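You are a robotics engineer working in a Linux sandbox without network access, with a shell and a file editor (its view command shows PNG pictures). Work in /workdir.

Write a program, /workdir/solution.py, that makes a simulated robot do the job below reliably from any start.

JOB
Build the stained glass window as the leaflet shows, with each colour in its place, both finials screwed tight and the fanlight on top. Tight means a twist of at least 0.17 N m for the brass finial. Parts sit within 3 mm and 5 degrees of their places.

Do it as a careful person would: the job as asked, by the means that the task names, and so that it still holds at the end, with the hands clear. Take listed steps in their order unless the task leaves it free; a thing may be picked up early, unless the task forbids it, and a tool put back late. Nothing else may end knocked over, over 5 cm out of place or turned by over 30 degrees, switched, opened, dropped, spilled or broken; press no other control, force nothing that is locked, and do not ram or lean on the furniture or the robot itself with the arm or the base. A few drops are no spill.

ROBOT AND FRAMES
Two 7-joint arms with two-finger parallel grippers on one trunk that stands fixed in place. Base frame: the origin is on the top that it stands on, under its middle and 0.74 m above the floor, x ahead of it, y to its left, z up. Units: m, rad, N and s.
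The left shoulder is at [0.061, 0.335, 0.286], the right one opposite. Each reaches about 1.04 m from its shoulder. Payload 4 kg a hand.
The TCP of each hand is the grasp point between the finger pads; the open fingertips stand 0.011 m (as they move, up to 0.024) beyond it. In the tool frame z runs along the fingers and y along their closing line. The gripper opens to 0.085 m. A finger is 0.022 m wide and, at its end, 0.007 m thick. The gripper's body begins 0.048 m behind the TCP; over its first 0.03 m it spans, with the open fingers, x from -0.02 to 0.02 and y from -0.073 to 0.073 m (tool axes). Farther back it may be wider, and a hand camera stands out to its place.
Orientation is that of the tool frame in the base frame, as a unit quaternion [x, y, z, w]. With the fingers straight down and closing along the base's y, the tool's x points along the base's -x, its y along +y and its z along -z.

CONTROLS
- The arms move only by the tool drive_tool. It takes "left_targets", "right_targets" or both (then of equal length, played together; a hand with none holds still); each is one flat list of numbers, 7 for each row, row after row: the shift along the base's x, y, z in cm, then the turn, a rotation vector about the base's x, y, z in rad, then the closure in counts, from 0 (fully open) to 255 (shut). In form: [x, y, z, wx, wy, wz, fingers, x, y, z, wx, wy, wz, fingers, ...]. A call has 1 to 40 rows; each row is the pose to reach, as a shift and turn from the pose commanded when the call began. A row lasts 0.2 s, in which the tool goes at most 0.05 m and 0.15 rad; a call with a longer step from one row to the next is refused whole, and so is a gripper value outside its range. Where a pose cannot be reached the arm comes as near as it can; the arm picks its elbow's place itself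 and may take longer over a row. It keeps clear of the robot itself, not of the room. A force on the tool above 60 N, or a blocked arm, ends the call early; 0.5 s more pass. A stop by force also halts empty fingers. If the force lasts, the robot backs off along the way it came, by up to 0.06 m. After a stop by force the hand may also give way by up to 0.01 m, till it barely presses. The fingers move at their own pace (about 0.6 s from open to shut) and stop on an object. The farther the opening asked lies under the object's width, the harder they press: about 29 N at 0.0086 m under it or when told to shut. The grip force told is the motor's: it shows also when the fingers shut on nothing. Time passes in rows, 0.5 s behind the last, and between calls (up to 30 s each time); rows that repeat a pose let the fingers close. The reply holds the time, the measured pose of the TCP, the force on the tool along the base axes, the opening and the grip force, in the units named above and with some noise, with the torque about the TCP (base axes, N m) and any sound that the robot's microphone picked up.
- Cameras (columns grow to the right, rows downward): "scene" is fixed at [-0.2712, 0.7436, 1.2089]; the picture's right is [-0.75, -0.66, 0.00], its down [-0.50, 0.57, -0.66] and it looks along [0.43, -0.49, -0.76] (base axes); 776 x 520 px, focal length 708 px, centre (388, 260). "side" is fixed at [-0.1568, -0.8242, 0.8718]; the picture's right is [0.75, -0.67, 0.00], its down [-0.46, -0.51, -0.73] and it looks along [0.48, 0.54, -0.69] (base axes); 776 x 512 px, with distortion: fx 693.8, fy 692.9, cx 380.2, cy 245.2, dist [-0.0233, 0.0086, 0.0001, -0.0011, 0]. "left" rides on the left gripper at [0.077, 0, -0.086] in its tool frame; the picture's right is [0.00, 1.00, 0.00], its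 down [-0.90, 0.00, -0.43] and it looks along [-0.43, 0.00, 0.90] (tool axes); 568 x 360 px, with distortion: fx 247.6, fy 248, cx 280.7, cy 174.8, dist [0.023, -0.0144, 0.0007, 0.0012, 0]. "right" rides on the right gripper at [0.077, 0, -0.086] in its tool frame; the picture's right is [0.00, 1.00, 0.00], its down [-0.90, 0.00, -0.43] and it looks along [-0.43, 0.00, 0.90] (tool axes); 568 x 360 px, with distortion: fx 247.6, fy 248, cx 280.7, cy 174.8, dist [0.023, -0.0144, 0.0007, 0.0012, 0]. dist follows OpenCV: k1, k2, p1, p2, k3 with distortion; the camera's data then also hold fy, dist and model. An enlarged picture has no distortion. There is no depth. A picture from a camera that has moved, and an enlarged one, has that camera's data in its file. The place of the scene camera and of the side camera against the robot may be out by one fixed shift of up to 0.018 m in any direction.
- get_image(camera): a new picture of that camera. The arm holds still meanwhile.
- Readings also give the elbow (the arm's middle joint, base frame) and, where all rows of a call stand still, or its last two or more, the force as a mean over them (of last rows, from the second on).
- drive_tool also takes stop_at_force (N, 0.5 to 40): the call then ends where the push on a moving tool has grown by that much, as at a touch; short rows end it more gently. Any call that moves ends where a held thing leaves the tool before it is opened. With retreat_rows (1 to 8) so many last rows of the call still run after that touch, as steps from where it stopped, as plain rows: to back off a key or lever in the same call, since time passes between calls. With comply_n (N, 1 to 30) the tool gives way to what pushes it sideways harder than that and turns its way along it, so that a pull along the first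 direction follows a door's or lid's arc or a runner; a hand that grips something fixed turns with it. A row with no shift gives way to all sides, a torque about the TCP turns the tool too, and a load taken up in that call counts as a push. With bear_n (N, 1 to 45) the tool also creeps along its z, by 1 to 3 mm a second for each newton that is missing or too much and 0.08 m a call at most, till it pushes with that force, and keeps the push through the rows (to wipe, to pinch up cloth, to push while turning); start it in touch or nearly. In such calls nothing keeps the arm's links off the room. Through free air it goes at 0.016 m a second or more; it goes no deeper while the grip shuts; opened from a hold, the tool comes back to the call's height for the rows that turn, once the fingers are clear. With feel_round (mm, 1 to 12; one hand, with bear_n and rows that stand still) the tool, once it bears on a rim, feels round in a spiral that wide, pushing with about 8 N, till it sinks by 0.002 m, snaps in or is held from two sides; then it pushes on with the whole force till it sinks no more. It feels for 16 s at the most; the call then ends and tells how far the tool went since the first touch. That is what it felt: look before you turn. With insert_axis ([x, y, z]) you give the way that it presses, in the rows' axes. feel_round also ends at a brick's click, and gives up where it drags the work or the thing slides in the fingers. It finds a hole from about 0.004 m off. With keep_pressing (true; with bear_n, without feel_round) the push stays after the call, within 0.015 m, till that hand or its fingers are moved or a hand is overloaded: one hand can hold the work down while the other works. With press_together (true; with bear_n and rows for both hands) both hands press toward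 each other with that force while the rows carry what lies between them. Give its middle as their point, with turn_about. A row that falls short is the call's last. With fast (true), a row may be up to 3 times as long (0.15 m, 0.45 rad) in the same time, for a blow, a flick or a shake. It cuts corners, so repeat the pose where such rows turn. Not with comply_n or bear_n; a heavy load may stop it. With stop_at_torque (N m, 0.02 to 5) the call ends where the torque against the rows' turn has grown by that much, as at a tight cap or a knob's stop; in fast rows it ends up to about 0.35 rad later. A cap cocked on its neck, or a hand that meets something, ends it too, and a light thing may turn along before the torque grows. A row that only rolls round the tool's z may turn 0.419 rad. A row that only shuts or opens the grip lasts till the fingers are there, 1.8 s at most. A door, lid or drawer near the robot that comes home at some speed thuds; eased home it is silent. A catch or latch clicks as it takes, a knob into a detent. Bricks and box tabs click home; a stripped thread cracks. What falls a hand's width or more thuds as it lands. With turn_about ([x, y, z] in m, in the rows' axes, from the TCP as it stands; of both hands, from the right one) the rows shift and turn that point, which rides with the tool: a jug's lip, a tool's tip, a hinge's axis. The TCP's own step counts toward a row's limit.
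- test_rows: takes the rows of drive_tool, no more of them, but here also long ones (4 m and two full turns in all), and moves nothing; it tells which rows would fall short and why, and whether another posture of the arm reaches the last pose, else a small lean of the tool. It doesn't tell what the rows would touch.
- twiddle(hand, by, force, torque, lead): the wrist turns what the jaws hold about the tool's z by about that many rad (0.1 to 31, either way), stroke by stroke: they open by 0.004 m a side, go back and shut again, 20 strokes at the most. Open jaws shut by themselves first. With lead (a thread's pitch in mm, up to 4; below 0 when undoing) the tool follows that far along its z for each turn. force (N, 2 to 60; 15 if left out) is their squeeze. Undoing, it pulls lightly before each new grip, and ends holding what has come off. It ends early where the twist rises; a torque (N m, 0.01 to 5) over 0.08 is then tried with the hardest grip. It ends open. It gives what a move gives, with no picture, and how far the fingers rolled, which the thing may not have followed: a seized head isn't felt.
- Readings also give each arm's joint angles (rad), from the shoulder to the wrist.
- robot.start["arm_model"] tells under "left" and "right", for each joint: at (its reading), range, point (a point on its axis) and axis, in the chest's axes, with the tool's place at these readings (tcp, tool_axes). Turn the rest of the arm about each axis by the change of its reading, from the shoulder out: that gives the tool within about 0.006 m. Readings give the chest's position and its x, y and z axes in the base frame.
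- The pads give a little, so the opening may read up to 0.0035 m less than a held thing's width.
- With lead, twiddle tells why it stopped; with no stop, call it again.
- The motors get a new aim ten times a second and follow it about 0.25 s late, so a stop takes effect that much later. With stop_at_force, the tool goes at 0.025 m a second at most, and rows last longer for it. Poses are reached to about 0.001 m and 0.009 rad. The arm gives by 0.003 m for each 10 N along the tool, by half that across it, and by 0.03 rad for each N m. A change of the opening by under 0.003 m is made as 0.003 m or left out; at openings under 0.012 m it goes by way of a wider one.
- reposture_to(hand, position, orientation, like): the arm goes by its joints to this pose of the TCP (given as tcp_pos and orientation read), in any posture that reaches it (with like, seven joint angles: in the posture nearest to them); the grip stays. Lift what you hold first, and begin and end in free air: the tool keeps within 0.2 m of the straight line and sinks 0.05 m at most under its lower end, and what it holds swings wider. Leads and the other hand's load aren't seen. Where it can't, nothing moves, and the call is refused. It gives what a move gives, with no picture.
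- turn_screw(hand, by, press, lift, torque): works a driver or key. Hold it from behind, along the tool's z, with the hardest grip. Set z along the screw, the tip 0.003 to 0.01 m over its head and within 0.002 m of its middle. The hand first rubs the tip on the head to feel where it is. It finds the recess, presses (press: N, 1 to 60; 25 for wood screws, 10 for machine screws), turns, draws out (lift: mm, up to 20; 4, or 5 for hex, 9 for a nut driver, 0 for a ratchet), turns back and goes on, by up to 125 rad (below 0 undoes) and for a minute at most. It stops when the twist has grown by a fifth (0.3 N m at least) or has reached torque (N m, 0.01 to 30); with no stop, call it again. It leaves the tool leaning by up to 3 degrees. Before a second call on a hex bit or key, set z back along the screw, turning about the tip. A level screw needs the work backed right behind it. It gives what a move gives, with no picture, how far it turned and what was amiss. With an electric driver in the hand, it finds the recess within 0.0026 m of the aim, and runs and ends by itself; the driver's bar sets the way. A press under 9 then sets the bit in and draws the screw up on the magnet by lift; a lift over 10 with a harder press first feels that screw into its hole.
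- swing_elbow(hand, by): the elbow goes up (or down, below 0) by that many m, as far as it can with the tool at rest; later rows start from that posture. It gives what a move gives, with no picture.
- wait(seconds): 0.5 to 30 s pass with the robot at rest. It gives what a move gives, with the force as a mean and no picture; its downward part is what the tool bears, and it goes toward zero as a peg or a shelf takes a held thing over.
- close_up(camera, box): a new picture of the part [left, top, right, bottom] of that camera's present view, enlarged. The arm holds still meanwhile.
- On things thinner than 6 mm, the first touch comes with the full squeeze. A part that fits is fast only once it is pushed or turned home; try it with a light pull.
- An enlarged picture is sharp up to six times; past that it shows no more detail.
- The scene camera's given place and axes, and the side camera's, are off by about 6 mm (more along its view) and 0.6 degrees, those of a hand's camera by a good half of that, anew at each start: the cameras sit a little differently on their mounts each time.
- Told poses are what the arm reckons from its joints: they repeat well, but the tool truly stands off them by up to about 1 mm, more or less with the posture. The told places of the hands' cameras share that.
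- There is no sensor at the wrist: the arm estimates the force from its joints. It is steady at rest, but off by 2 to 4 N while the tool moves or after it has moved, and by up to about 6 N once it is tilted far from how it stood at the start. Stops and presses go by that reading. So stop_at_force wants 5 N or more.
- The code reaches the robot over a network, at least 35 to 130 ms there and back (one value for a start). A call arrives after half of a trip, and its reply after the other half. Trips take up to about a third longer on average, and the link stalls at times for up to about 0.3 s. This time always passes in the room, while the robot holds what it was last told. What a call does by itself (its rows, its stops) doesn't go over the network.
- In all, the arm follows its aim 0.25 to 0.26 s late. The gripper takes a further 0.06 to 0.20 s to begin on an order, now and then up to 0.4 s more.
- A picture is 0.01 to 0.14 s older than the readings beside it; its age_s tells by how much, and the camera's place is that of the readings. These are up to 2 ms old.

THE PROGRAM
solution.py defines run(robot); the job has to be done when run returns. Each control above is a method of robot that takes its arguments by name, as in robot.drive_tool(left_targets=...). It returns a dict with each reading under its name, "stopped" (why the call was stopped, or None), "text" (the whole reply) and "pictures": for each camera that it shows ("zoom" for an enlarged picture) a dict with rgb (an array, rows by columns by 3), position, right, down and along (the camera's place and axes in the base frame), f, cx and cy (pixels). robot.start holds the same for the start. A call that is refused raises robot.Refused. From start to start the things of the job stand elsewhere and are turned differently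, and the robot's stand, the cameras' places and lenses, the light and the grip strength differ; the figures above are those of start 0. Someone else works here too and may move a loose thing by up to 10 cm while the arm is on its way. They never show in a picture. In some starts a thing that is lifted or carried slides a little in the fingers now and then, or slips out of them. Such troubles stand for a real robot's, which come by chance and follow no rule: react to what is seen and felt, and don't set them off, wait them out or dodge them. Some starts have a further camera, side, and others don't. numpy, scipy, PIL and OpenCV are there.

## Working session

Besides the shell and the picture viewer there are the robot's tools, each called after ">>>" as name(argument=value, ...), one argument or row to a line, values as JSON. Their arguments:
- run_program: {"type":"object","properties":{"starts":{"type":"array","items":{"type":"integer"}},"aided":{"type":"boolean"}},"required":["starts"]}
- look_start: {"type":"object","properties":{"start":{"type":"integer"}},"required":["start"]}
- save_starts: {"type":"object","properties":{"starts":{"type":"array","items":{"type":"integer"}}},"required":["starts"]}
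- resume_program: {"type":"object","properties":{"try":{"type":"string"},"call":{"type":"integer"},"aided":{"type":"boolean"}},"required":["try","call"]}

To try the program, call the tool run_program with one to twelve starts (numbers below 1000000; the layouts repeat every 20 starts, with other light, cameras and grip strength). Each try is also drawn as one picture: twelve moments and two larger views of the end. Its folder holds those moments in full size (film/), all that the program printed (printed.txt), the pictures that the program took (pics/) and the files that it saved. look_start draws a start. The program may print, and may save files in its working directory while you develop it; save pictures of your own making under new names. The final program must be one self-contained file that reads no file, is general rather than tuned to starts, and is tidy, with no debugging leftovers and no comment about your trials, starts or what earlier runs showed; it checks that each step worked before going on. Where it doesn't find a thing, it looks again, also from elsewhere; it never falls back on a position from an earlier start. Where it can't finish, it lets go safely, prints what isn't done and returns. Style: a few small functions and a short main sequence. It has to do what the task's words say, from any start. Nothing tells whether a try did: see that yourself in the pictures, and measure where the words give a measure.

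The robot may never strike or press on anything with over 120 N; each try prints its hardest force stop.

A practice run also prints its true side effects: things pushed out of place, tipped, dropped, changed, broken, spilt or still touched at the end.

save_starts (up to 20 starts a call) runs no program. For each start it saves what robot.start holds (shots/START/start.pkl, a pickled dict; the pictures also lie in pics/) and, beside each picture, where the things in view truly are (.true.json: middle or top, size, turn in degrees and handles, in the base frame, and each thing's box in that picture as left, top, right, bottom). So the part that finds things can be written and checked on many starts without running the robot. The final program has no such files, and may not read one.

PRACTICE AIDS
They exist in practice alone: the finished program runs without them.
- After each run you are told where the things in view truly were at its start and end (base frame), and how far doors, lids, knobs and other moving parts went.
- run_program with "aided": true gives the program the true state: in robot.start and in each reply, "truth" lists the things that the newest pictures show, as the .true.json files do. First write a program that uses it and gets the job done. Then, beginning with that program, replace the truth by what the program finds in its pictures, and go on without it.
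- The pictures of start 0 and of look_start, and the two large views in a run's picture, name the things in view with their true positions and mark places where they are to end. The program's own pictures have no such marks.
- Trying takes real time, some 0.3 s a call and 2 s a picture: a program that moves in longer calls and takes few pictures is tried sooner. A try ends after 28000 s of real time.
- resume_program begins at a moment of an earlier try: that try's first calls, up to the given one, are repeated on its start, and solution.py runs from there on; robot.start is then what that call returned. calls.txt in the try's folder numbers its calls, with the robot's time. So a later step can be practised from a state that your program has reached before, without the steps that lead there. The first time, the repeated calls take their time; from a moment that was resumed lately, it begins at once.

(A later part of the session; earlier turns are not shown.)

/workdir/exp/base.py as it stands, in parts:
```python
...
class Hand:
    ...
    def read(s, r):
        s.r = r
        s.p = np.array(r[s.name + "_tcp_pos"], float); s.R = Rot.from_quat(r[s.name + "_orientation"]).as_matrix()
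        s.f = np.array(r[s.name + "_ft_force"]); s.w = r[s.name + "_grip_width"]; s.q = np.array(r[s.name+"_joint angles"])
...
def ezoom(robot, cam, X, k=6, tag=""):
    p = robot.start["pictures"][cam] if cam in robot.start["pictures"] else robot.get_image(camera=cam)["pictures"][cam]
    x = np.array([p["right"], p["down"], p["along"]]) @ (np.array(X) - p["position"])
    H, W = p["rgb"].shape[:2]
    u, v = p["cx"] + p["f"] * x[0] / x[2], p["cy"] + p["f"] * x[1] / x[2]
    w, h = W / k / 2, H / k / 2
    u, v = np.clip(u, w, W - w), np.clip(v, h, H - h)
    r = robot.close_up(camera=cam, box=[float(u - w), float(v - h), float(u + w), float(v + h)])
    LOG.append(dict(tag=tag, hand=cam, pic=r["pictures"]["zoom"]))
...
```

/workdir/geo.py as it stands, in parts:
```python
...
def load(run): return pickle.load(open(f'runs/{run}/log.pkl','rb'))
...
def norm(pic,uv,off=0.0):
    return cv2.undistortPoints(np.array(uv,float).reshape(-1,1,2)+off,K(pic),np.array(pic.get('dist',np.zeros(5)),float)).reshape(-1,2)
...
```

View /workdir/tmp/a.png

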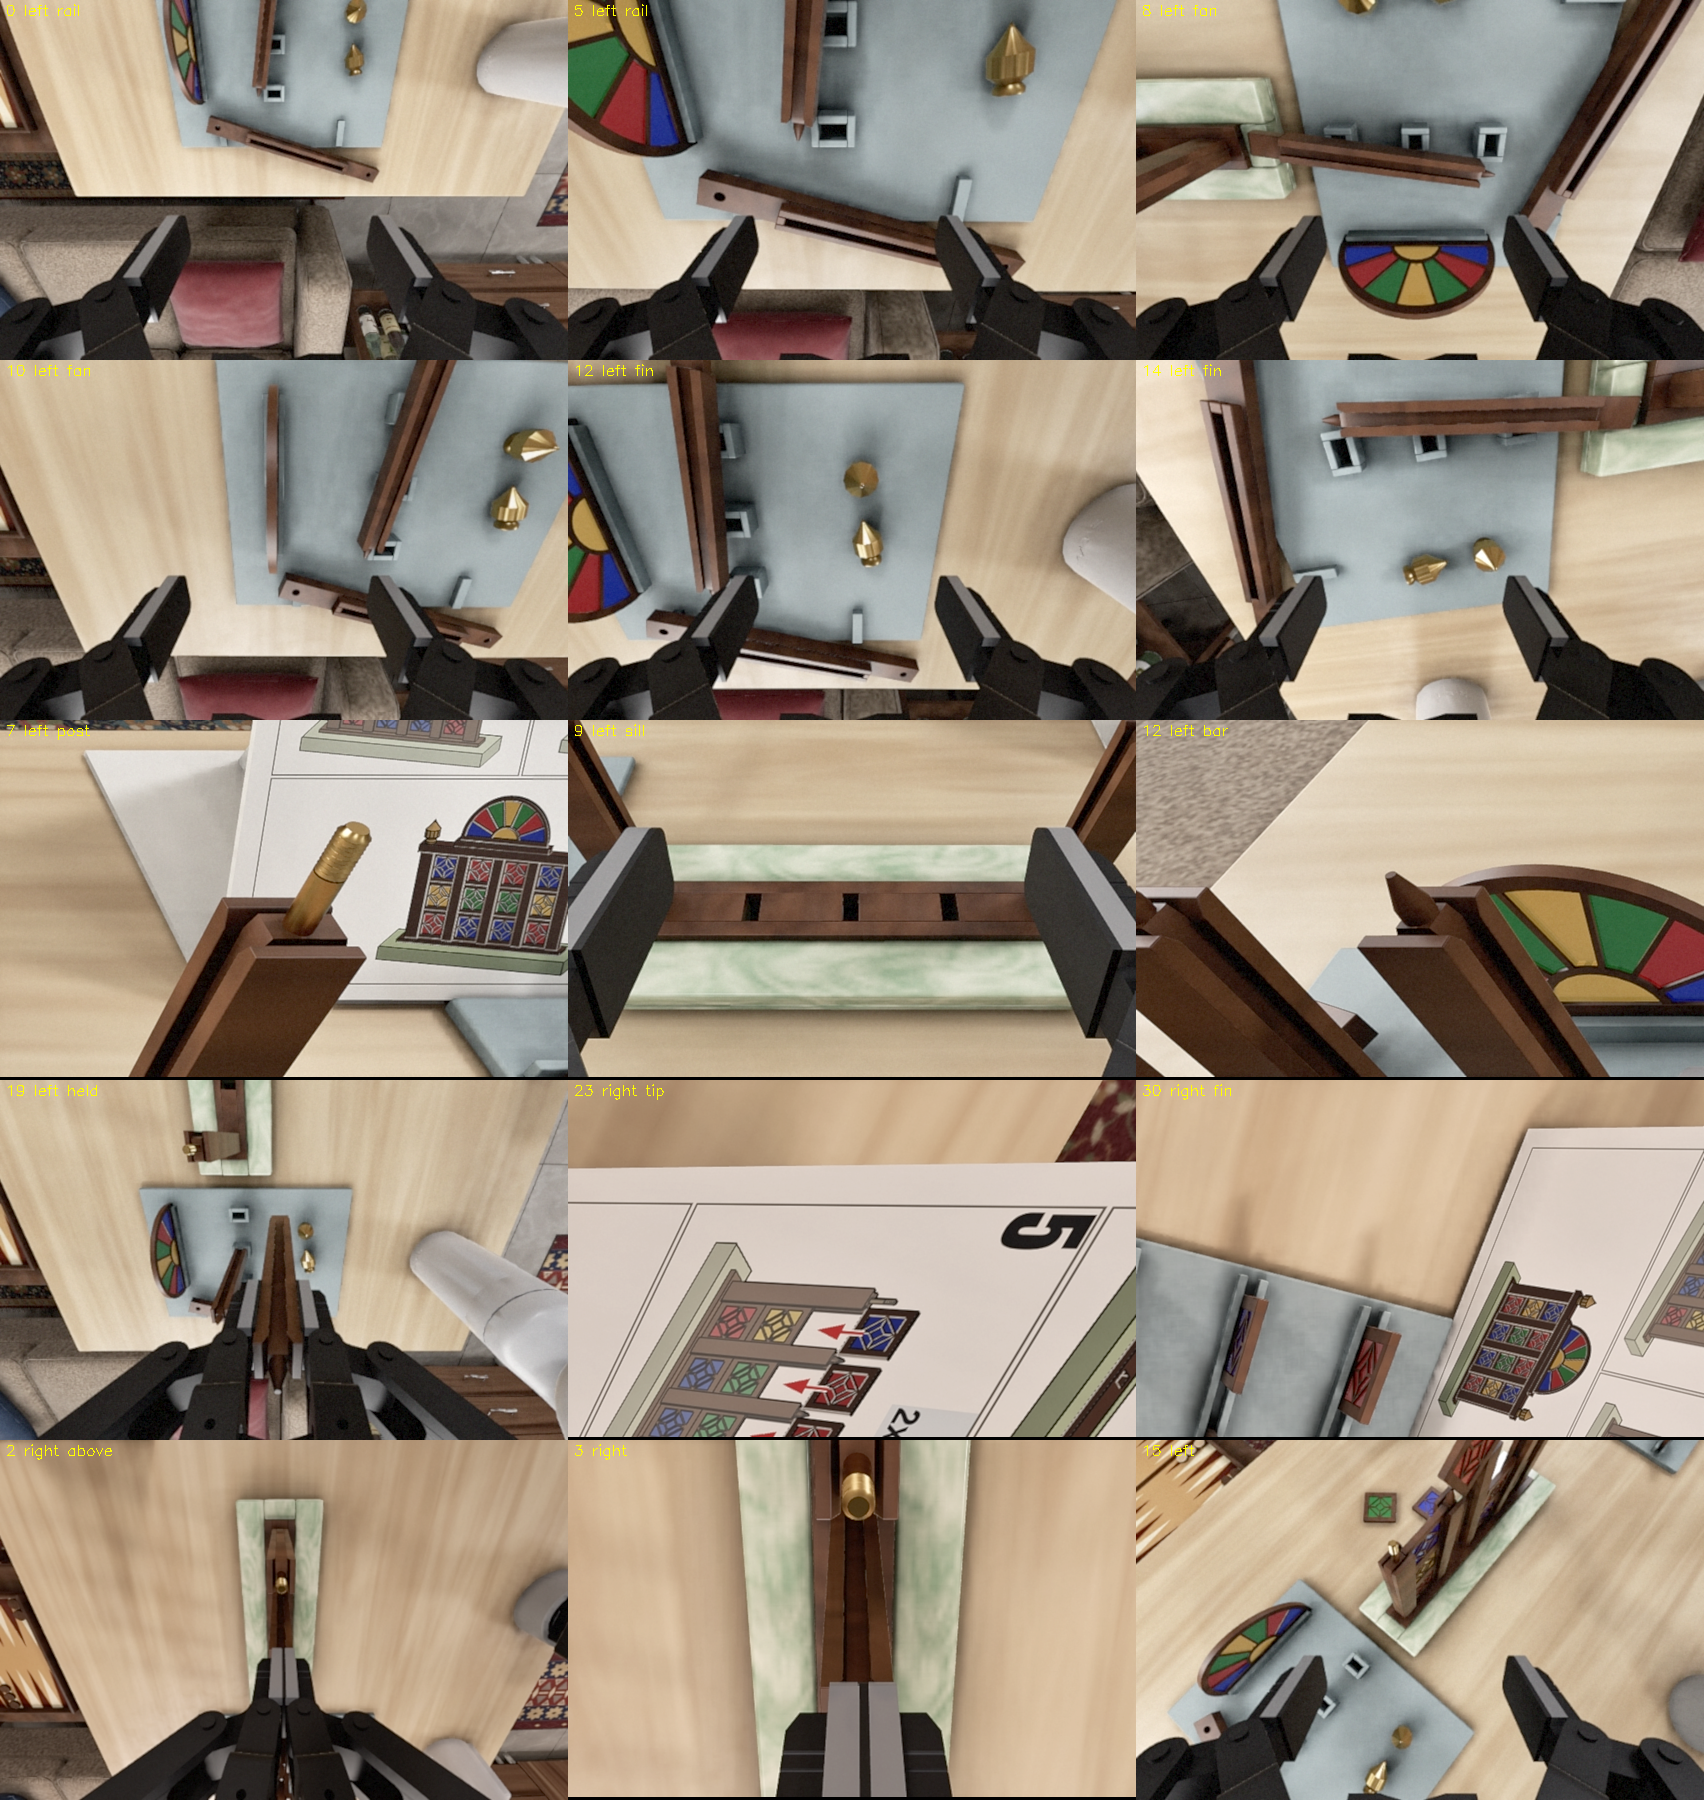

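```bash
mkdir -p /workdir/src && cd /workdir && cat > src/1_geometry.py <<'E'
"""Builds the stained glass window of the leaflet.

Lengths are in mm, poses are 4 x 4 matrices in the base frame. A part's own axes are those it has in
the window: x across the window, y along it, z up, with the origin under its middle.
"""
import itertools

import cv2
import numpy as np
from numpy.linalg import inv, norm
from scipy.spatial import ConvexHull
from scipy.spatial.transform import Rotation


# ---------------------------------------------------------------- poses and shapes

def pose_of(position, rotation):
    pose = np.eye(4)
    pose[:3, :3], pose[:3, 3] = rotation.as_matrix(), position
    return pose


def shift(x=0.0, y=0.0, z=0.0):
    return pose_of((x, y, z), Rotation.identity())


def turn(x=0.0, y=0.0, z=0.0):
    return pose_of((0, 0, 0), Rotation.from_rotvec((x, y, z), degrees=True))


def motion(six):
    """The pose for a shift in mm followed by a rotation vector in degrees."""
    return shift(*six[:3]) @ turn(*six[3:])


def carry(pose, points):
    return np.asarray(points, float) @ pose[:3, :3].T + pose[:3, 3]


def gap(start, end):
    """The shift (mm) and the turn (rad) from one pose to another, in base axes."""
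    return end[:3, 3] - start[:3, 3], Rotation.from_matrix(end[:3, :3] @ start[:3, :3].T).as_rotvec()


def between(start, end, step, twist):
    """Poses on the straight way from start to end, at most step mm and twist rad apart."""
    way, spin = gap(start, end)
    count = int(max(norm(way) / step, norm(spin) / twist)) + 1
    first = Rotation.from_matrix(start[:3, :3])
    return [pose_of(start[:3, 3] + way * k, Rotation.from_rotvec(spin * k) * first)
            for k in np.arange(1, count + 1) / count]


def angle(a, b):
    return np.degrees(np.arccos(np.clip(np.dot(a, b) / norm(a) / norm(b), -1, 1)))


def box(xs, ys, zs):
    """Corners of a box; a single number stands for plus and minus that much."""
    return np.array(list(itertools.product(*[(-s, s) if np.isscalar(s) else s for s in (xs, ys, zs)])), float)


def lathe(*rings, y=0.0, sides=12):
    """Corners of an upright round solid, from (radius, height) pairs."""
    turns = np.arange(sides) * 2 * np.pi / sides
    return np.array([(r * np.cos(a), y + r * np.sin(a), z) for r, z in rings for a in turns])


class Shape:
    """A union of convex solids, with points sampled along their edges."""

    def __init__(self, *solids, spacing=2.5):
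        self.solids, self.corners, self.planes, samples = solids, np.vstack(solids), [], []
        self.middle = (self.corners.min(0) + self.corners.max(0)) / 2
        self.radius = norm(self.corners - self.middle, axis=1).max()
        for solid in solids:
            hull = ConvexHull(solid)
            normals = hull.equations[:, :3]
            self.planes.append(np.unique(hull.equations.round(4), axis=0))
            for i, j in ((i, j) for i, near in enumerate(hull.neighbors) for j in near if i < j):
                if normals[i] @ normals[j] < 0.9999:
                    a, b = solid[np.intersect1d(hull.simplices[i], hull.simplices[j])]
                    count = int(norm(b - a) / spacing) + 2
                    samples += [(a + (b - a) * (k + 0.5) / count, (b - a) / norm(b - a), normals[i], normals[j])
                                for k in range(count)]
        self.edges, self.tangents, self.left_faces, self.right_faces = np.array(samples).transpose(1, 0, 2)

    def distance(self, points):
        """About how far points lie outside the shape (below 0: inside)."""
        return np.min([(points @ planes[:, :3].T + planes[:, 3]).max(1) for planes in self.planes], axis=0)


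PITCH = 60.5       # from bar to bar
POST_Y = 125.0     # from the frame's middle to a stud
SILL_TOP, POST_TOP = 30.0, 180.0
ARC = np.radians(np.arange(0, 181, 7.5))
SHAPES = {
    "frame": Shape(box(18, 140, (20, SILL_TOP)),
                   *[box(9, (113 * s, 135 * s), (SILL_TOP, POST_TOP)) for s in (-1, 1)],
                   *[lathe((3, POST_TOP), (3, 205), y=POST_Y * s) for s in (-1, 1)]),
    "bar": Shape(np.vstack([box(6, 2, (0,)), box(8.5, 4.5, (6, 24))]), box(9, 9, (24, 174)),
                 lathe((2.5, 174), (2.5, 181), (0.8, 187), sides=8)),
    "pane": Shape(box(3, 25, (0, 50))),
    "rail": Shape(box(12, 140, (0, 12)), box(9, 81, (12, 22))),
    "finial": Shape(lathe((9, 0), (9, 3), (6, 7)), lathe((6, 7), (12.5, 13), (12.5, 24), (1, 40))),
    "fanlight": Shape(np.array([(x, 75 * np.cos(a), 75 * np.sin(a)) for x in (-3, 3) for a in ARC])),
}
SLAB = Shape(box(50, 165, (0, 20)), spacing=50)
E
cat > src/2_vision.py <<'E'


# ---------------------------------------------------------------- pictures

class Part:
    """A thing with a pose, told from whatever bears it: the table (None), the frame or a hand."""

    def __init__(self, kind, pose, bearer=None):
        self.kind, self.shape, self.bearer, self.local = kind, SHAPES[kind], bearer, pose
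        self.colour = None

    @property
    def pose(self):
        return self.local if self.bearer is None else self.bearer.pose @ self.local

    @property
    def middle(self):
        return carry(self.pose, self.shape.middle)

    def put(self, pose, bearer):
        self.bearer, self.local = bearer, pose if bearer is None else inv(bearer.pose) @ pose

    def solids(self):
        return [carry(self.pose, solid) for solid in self.shape.solids]


class View:
    """A picture from a hand's camera, free of distortion, with the fingers masked out."""

    def __init__(self, picture, arm):
        self.arm = arm
        axes = np.array([picture[key] for key in ("right", "down", "along")]).T
        self.told = pose_of(1000 * np.array(picture["position"]), Rotation.from_matrix(axes))
        self.lens = np.array([[picture["f"], 0, picture["cx"] - 0.5],
                              [0, picture.get("fy", picture["f"]), picture["cy"] - 0.5], [0, 0, 1]])
        self.rgb = np.asarray(picture["rgb"], np.float32)
        if "dist" in picture:
            self.rgb = cv2.undistort(self.rgb, self.lens, np.array(picture["dist"], float))
        self.blue = cv2.GaussianBlur(self.rgb[..., 2], (0, 0), 0.7)
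        self.masked = self.draw([carry(arm.pose, solid) for solid in fingers(arm.width, 3)])
        self.masked[:3], self.masked[-3:], self.masked[:, :3], self.masked[:, -3:] = 1, 1, 1, 1

    @property
    def pose(self):
        return self.told @ self.arm.camera_error

    def project(self, points):
        """The pixels and depths of points."""
        inside = carry(inv(self.pose), points)
        depth = np.maximum(inside[:, 2], 3.0)
        return inside[:, :2] / depth[:, None] * self.lens.diagonal()[:2] + self.lens[:2, 2], depth

    def draw(self, solids):
        """A mask of the pixels that convex solids cover."""
        mask = np.zeros(self.blue.shape, np.uint8)
        for solid in solids:
            pixels, depth = self.project(solid)
            if depth.max() > 20:
                outline = cv2.convexHull(np.clip(pixels, -8000, 8000).astype(np.float32))
                cv2.fillConvexPoly(mask, np.round(outline * 4).astype(np.int32), 1, shift=2)
        return mask


def sample(image, pixels):
    """An image's values at rows of pixels; beyond its border the border's own."""
    pixels = np.asarray(pixels, np.float32)
    if not pixels.size:
        return np.zeros(pixels.shape[:-1] + image.shape[2:])
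    return cv2.remap(image, pixels, None, cv2.INTER_LINEAR, borderMode=cv2.BORDER_REPLICATE)


def outline(view, part, covered):
    """Where the part should stand out against a bright ground: points, their pixels and outward normals."""
    shape, pose = part.shape, part.pose
    rays = shape.edges - carry(inv(pose), view.pose[:3, 3])
    rim = (rays * shape.left_faces).sum(1) * (rays * shape.right_faces).sum(1) < 0
    if part.bearer is None and part.kind in ("bar", "pane", "fanlight") and pose[2, 2] > 0.9:
        rim &= shape.edges[:, 2] > 14      # the foot is hidden in its holder
    points = carry(pose, shape.edges[rim])
    pixels, depth = view.project(points)
    along = view.project(carry(pose, (shape.edges + shape.tangents)[rim]))[0] - pixels
    outward = view.project(carry(pose, (shape.edges + shape.left_faces + shape.right_faces)[rim]))[0] - pixels
    normals = along[:, ::-1] * (1, -1) / (norm(along, axis=1, keepdims=True) + 1e-9)
    normals *= np.sign((normals * outward).sum(1, keepdims=True))
    scale = view.lens[0, 0] / depth
    probes = pixels[:, None] + normals[:, None] * np.stack([2 + 0 * scale, 3 + 1.5 * scale], 1)[..., None]
    clear = ~sample(covered, probes).any(1) & ~sample(view.masked, pixels[:, None])[:, 0].astype(bool)
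    return points[clear], pixels[clear], normals[clear], scale[clear]


def edge_offsets(view, pixels, normals, reach):
    """How far along its normal, within reach pixels, each pixel meets a step from dark to bright."""
    steps = np.arange(-np.ceil(reach.max()) - 1.5, np.ceil(reach.max()) + 1.6, 0.5)
    profile = sample(view.blue, pixels[:, None] + normals[:, None] * steps[:, None])
    rise, steps = profile[:, 4:] - profile[:, :-4], steps[2:-2]
    contrast = rise / (profile[:, 4:] + profile[:, :-4] + 20)
    peaks = (rise[:, 1:-1] >= rise[:, :-2]) & (rise[:, 1:-1] > rise[:, 2:])
    merit = peaks * contrast[:, 1:-1] * np.maximum(1 - (steps[1:-1] / (reach[:, None] + 0.5)) ** 2, 0)
    rows, best = np.arange(len(pixels)), merit.argmax(1) + 1
    before, peak, after = (rise[rows, best + k] for k in (-1, 0, 1))
    offsets = steps[best] + 0.25 * (after - before) / np.maximum(2 * peak - before - after, 1e-6)
    return np.where(merit.max(1) > 0.05, offsets, np.nan)


def misfits(view, part, others, reach):
    """The outline's misfit in mm, with its points and the directions in space that it is measured in."""
    covered = view.masked | view.draw([solid for thing in {part, *others} for solid in thing.solids()])
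    points, pixels, normals, scale = outline(view, part, covered)
    if not len(points):
        return np.zeros(0), points, points, scale
    offsets = edge_offsets(view, pixels, normals, np.maximum(reach * scale, 2))
    inside = carry(inv(view.pose), points)
    directions = np.c_[normals, -(normals * inside[:, :2]).sum(1) / inside[:, 2]] @ view.pose[:3, :3].T
    return offsets / scale, points, directions, scale


def leverage(pose, points, directions):
    """How a small motion about a pose's axes moves points in their directions."""
    turning = np.cross(points - pose[:3, 3], directions) * np.radians(1)
    return np.c_[directions @ pose[:3, :3], turning @ pose[:3, :3]]


def fit(part, views, others, slack, pivot=None, reach=6.0, arm=None):
    """Moves the part until its outline lies on the views' edges; returns the share that does.

    slack is how far it may be off, in mm and degrees, about its pivot. With an arm, the error of that
    arm's camera is fitted as well.
    """
    about = shift(*(part.shape.middle if pivot is None else pivot))
    stiffness = 1 / np.r_[slack, np.array([3, 3, 3, 0.4, 0.4, 0.4]) * (1 if arm else 1e-6)] ** 2
    moved = np.zeros(12)
    for width in reach * np.array([1, 1, 0.7, 0.5, 0.35, 0.25, 0.2]):
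        matrix, wanted = np.diag(stiffness), -stiffness * moved
        for view in views:
            offsets, points, directions, scale = misfits(view, part, others, width)
            rows = np.c_[leverage(part.pose @ about, points, directions), -leverage(view.pose, points, directions)]
            noise = 0.3 + 0.7 / scale
            weights = np.nan_to_num(1 / (1 + (offsets / np.maximum(width / 2, 0.5 / scale)) ** 2) ** 2 / noise ** 2)
            matrix += rows.T @ (rows * weights[:, None])
            wanted += rows.T @ (weights * np.nan_to_num(offsets))
        change = np.linalg.solve(matrix, wanted)
        moved += change
        part.local = part.local @ about @ motion(change[:6]) @ inv(about)
        if arm:
            arm.camera_error = arm.camera_error @ motion(change[6:])
    return agreement(part, views, others)


def agreement(part, views, others):
    """The share of the part's outline that lies on an edge in the views."""
    found = [misfits(view, part, others, 1.5) for view in views]
    close = np.concatenate([np.abs(offsets) < 0.5 + 0.7 / scale for offsets, _, _, scale in found])
    return close.sum() / (len(close) + 5)


def fingertip(width):
    """How far the fingertips stand beyond the TCP at an opening."""
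    return 24 - 13 * (width / 85) ** 2


def fingers(width, margin=0.0):
    """The moving solids of a gripper in its tool frame."""
    inner, tip, solids = width / 2, fingertip(width), []
    for side in (-1, 1):
        def slice_at(z, x, near, far):
            return box(x + margin, (side * near, side * (far + margin)), (z,))
        solids += [np.vstack([slice_at(tip + margin / 3, 11, inner - margin / 3, inner + 7),
                              slice_at(tip - 38, 11, inner - margin / 3, inner + 15)]),
                   np.vstack([slice_at(tip - 38, 14, inner, inner + 22), slice_at(-48, 20, 6 + inner / 3, 50 + inner / 2),
                              slice_at(-78, 20, 0, 73)])]
    return solids
E
cat > dev.py <<'E'
# offline helpers
import pickle,glob,numpy as np,cv2,types
np.set_printoptions(precision=2,suppress=True,linewidth=200)
src=''.join(open(f).read() for f in sorted(glob.glob('/workdir/src/*.py')))
exec(compile(src,'sol','exec'))
class FakeArm:
    def __init__(s,name): s.name=name; s.camera_error=np.eye(4)
def oldviews(run,arms=None):
    arms=arms or {n:FakeArm(n) for n in('left','right')}; V=[]
    for e in pickle.load(open(f'/workdir/runs/{run}/log.pkl','rb')):
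        if e.get('hand') not in arms or 'pic' not in e: V.append(None); continue
        a=arms[e['hand']]
        if 'pose' in e: a.pose=e['pose']; a.width=e['width']
        else: a.pose=pose_of(e['p']*1000,Rotation.from_matrix(e['R'])); a.width=e['w']*1000
        v=View(e['pic'],a); v.tag=e['tag']; v.entry=e; v.tool=a.pose; V.append(v)
    return V,arms
def overlay(v,parts,others=None,k=2,crop=None,mask=True,text=''):
    im=(255*(np.clip(v.rgb[:,:,::-1],0,255)/255.)**0.7).astype(np.uint8)
    im=cv2.resize(im,None,fx=k,fy=k,interpolation=cv2.INTER_CUBIC)
    if mask:
        cs,_=cv2.findContours(cv2.resize(v.masked,None,fx=k,fy=k,interpolation=cv2.INTER_NEAREST),cv2.RETR_LIST,cv2.CHAIN_APPROX_SIMPLE); cv2.drawContours(im,cs,-1,(255,128,0),1)
    for p in parts:
        off,pts,_,sc=misfits(v,p,parts if others is None else others,1.5)
        if not len(pts): continue
        for (x,y),o,s in zip(v.project(pts)[0],off,sc):
            cv2.circle(im,(int(((x+.5)*k-.5)*8),int(((y+.5)*k-.5)*8)),8,(0,255,0) if abs(o)<.5+.7/s else (255,0,255),-1,cv2.LINE_AA,3)
    if crop is not None:
        c=(v.project(carry(crop.pose,crop.shape.corners))[0]+.5)*k; lo=np.maximum(c.min(0)-20,0).astype(int); hi=np.maximum(c.max(0)+20,lo+5).astype(int)
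        im=im[lo[1]:hi[1],lo[0]:hi[0]].copy()
    if text and im.size: cv2.putText(im,text,(4,14),0,.5,(0,255,255),1)
    return im
def sheet(ims,cols,out='/workdir/tmp/a.png',size=None):
    ims=[i for i in ims if i.size]
    if size: ims=[cv2.resize(i,None,fx=min(size[0]/i.shape[1],size[1]/i.shape[0]),fy=min(size[0]/i.shape[1],size[1]/i.shape[0]),interpolation=cv2.INTER_AREA) for i in ims]
    H=max(i.shape[0] for i in ims);W=max(i.shape[1] for i in ims)
    M=np.zeros(((len(ims)+cols-1)//cols*H,cols*W,3),np.uint8)
    for n,i in enumerate(ims): M[n//cols*H:n//cols*H+i.shape[0],n%cols*W:n%cols*W+i.shape[1]]=i
    cv2.imwrite(out,M)
def six(T): return np.r_[T[:3,3],Rotation.from_matrix(T[:3,:3]).as_rotvec(degrees=True)]
E
cat > tmp/t1.py <<'E'
from dev import *
import time
V,A=oldviews('005_start0')
F=Part('frame',shift(391,28)); cal=[v for v in V if v and v.tag=='cal']
for i in range(2):
    t=time.time(); q=fit(F,cal,[],(5,5,.1,.02,.02,2),arm=A['left']); print(q,six(F.pose),six(A['left'].camera_error),time.time()-t)
sheet([overlay(V[i],[F],k=1.5) for i in (0,2,4,7,9,19)],2)
E
PYTHONPATH=. python3 tmp/t1.py
```

```text
Traceback (most recent call last):
  File "/workdir/tmp/t1.py", line 1, in <module>
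    from dev import *
  File "/workdir/dev.py", line 2, in <module>
    import pickle,glob,numpy as np,cv2,types
ModuleNotFoundError: No module named 'cv2'
```

View /workdir/tmp/a.png

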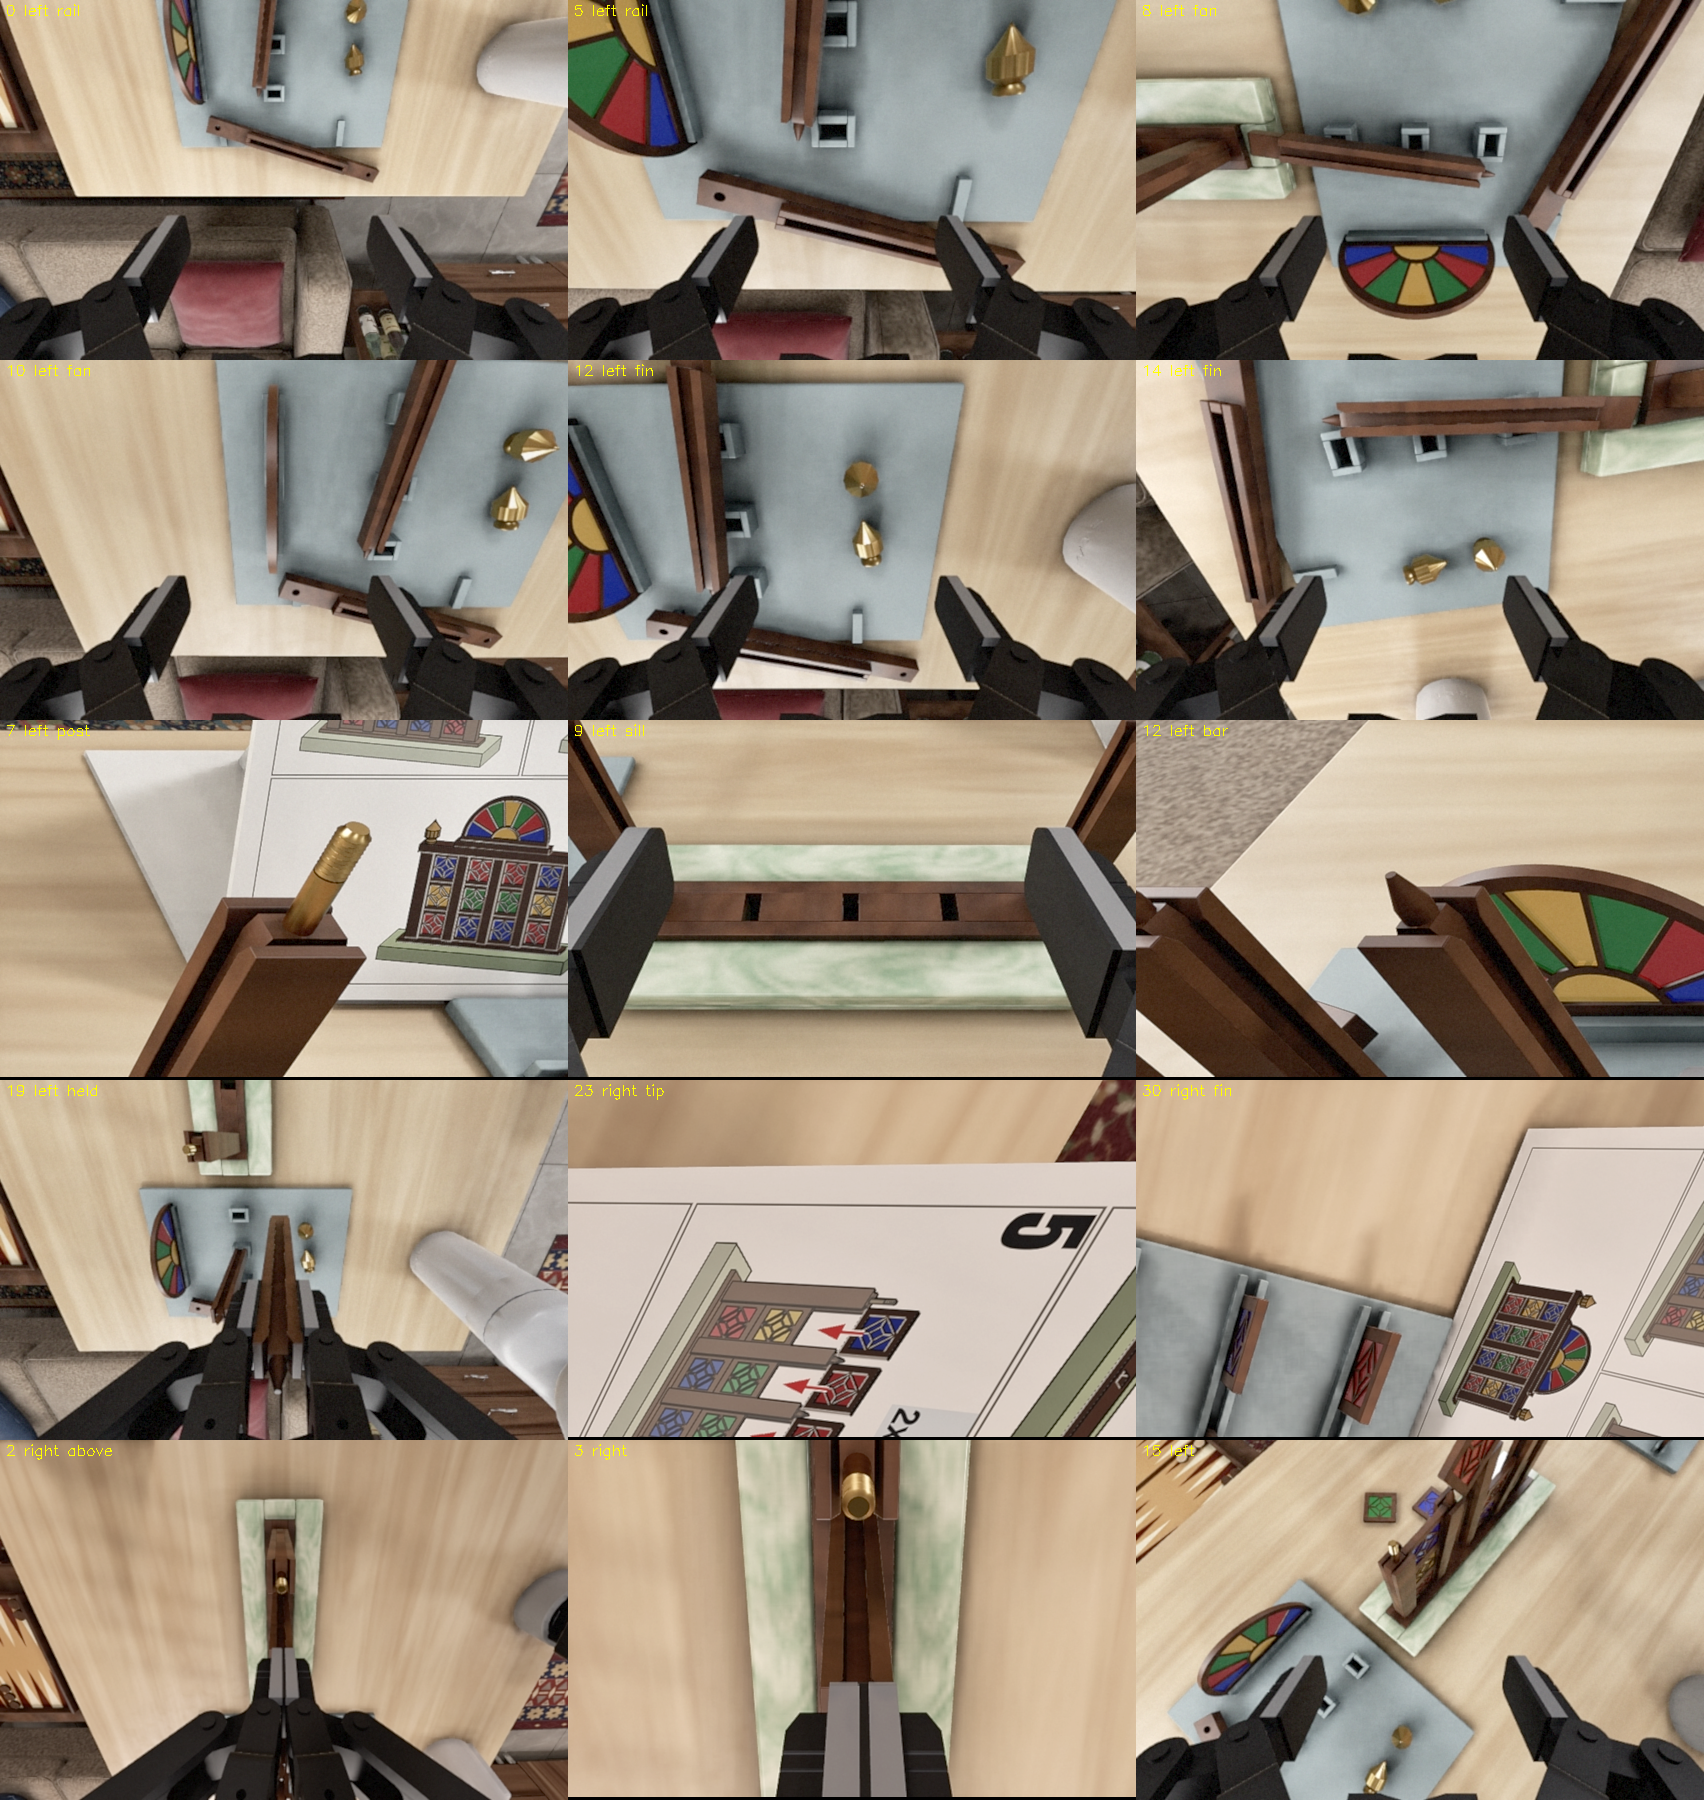

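```bash
cd /workdir && echo $PYTHONPATH && cat > py <<'E'
#!/bin/bash
cd /workdir; rm -f tmp/a.png; OMP_NUM_THREADS=1 OPENBLAS_NUM_THREADS=1 PYTHONPATH=/workdir:$PYTHONPATH exec python3 "$@"
E
chmod +x py && ./py tmp/t1.py
```

```text
0.831422298121493 [390.46  28.4   -0.13  -0.     0.01   0.17] [ 1.06  0.82  2.24 -0.09  0.   -0.18] 0.0984659194946289
0.8335773548072231 [390.45  28.4   -0.23  -0.     0.03   0.17] [ 1.05  0.8   2.25 -0.1   0.01 -0.17] 0.10102963447570801
```

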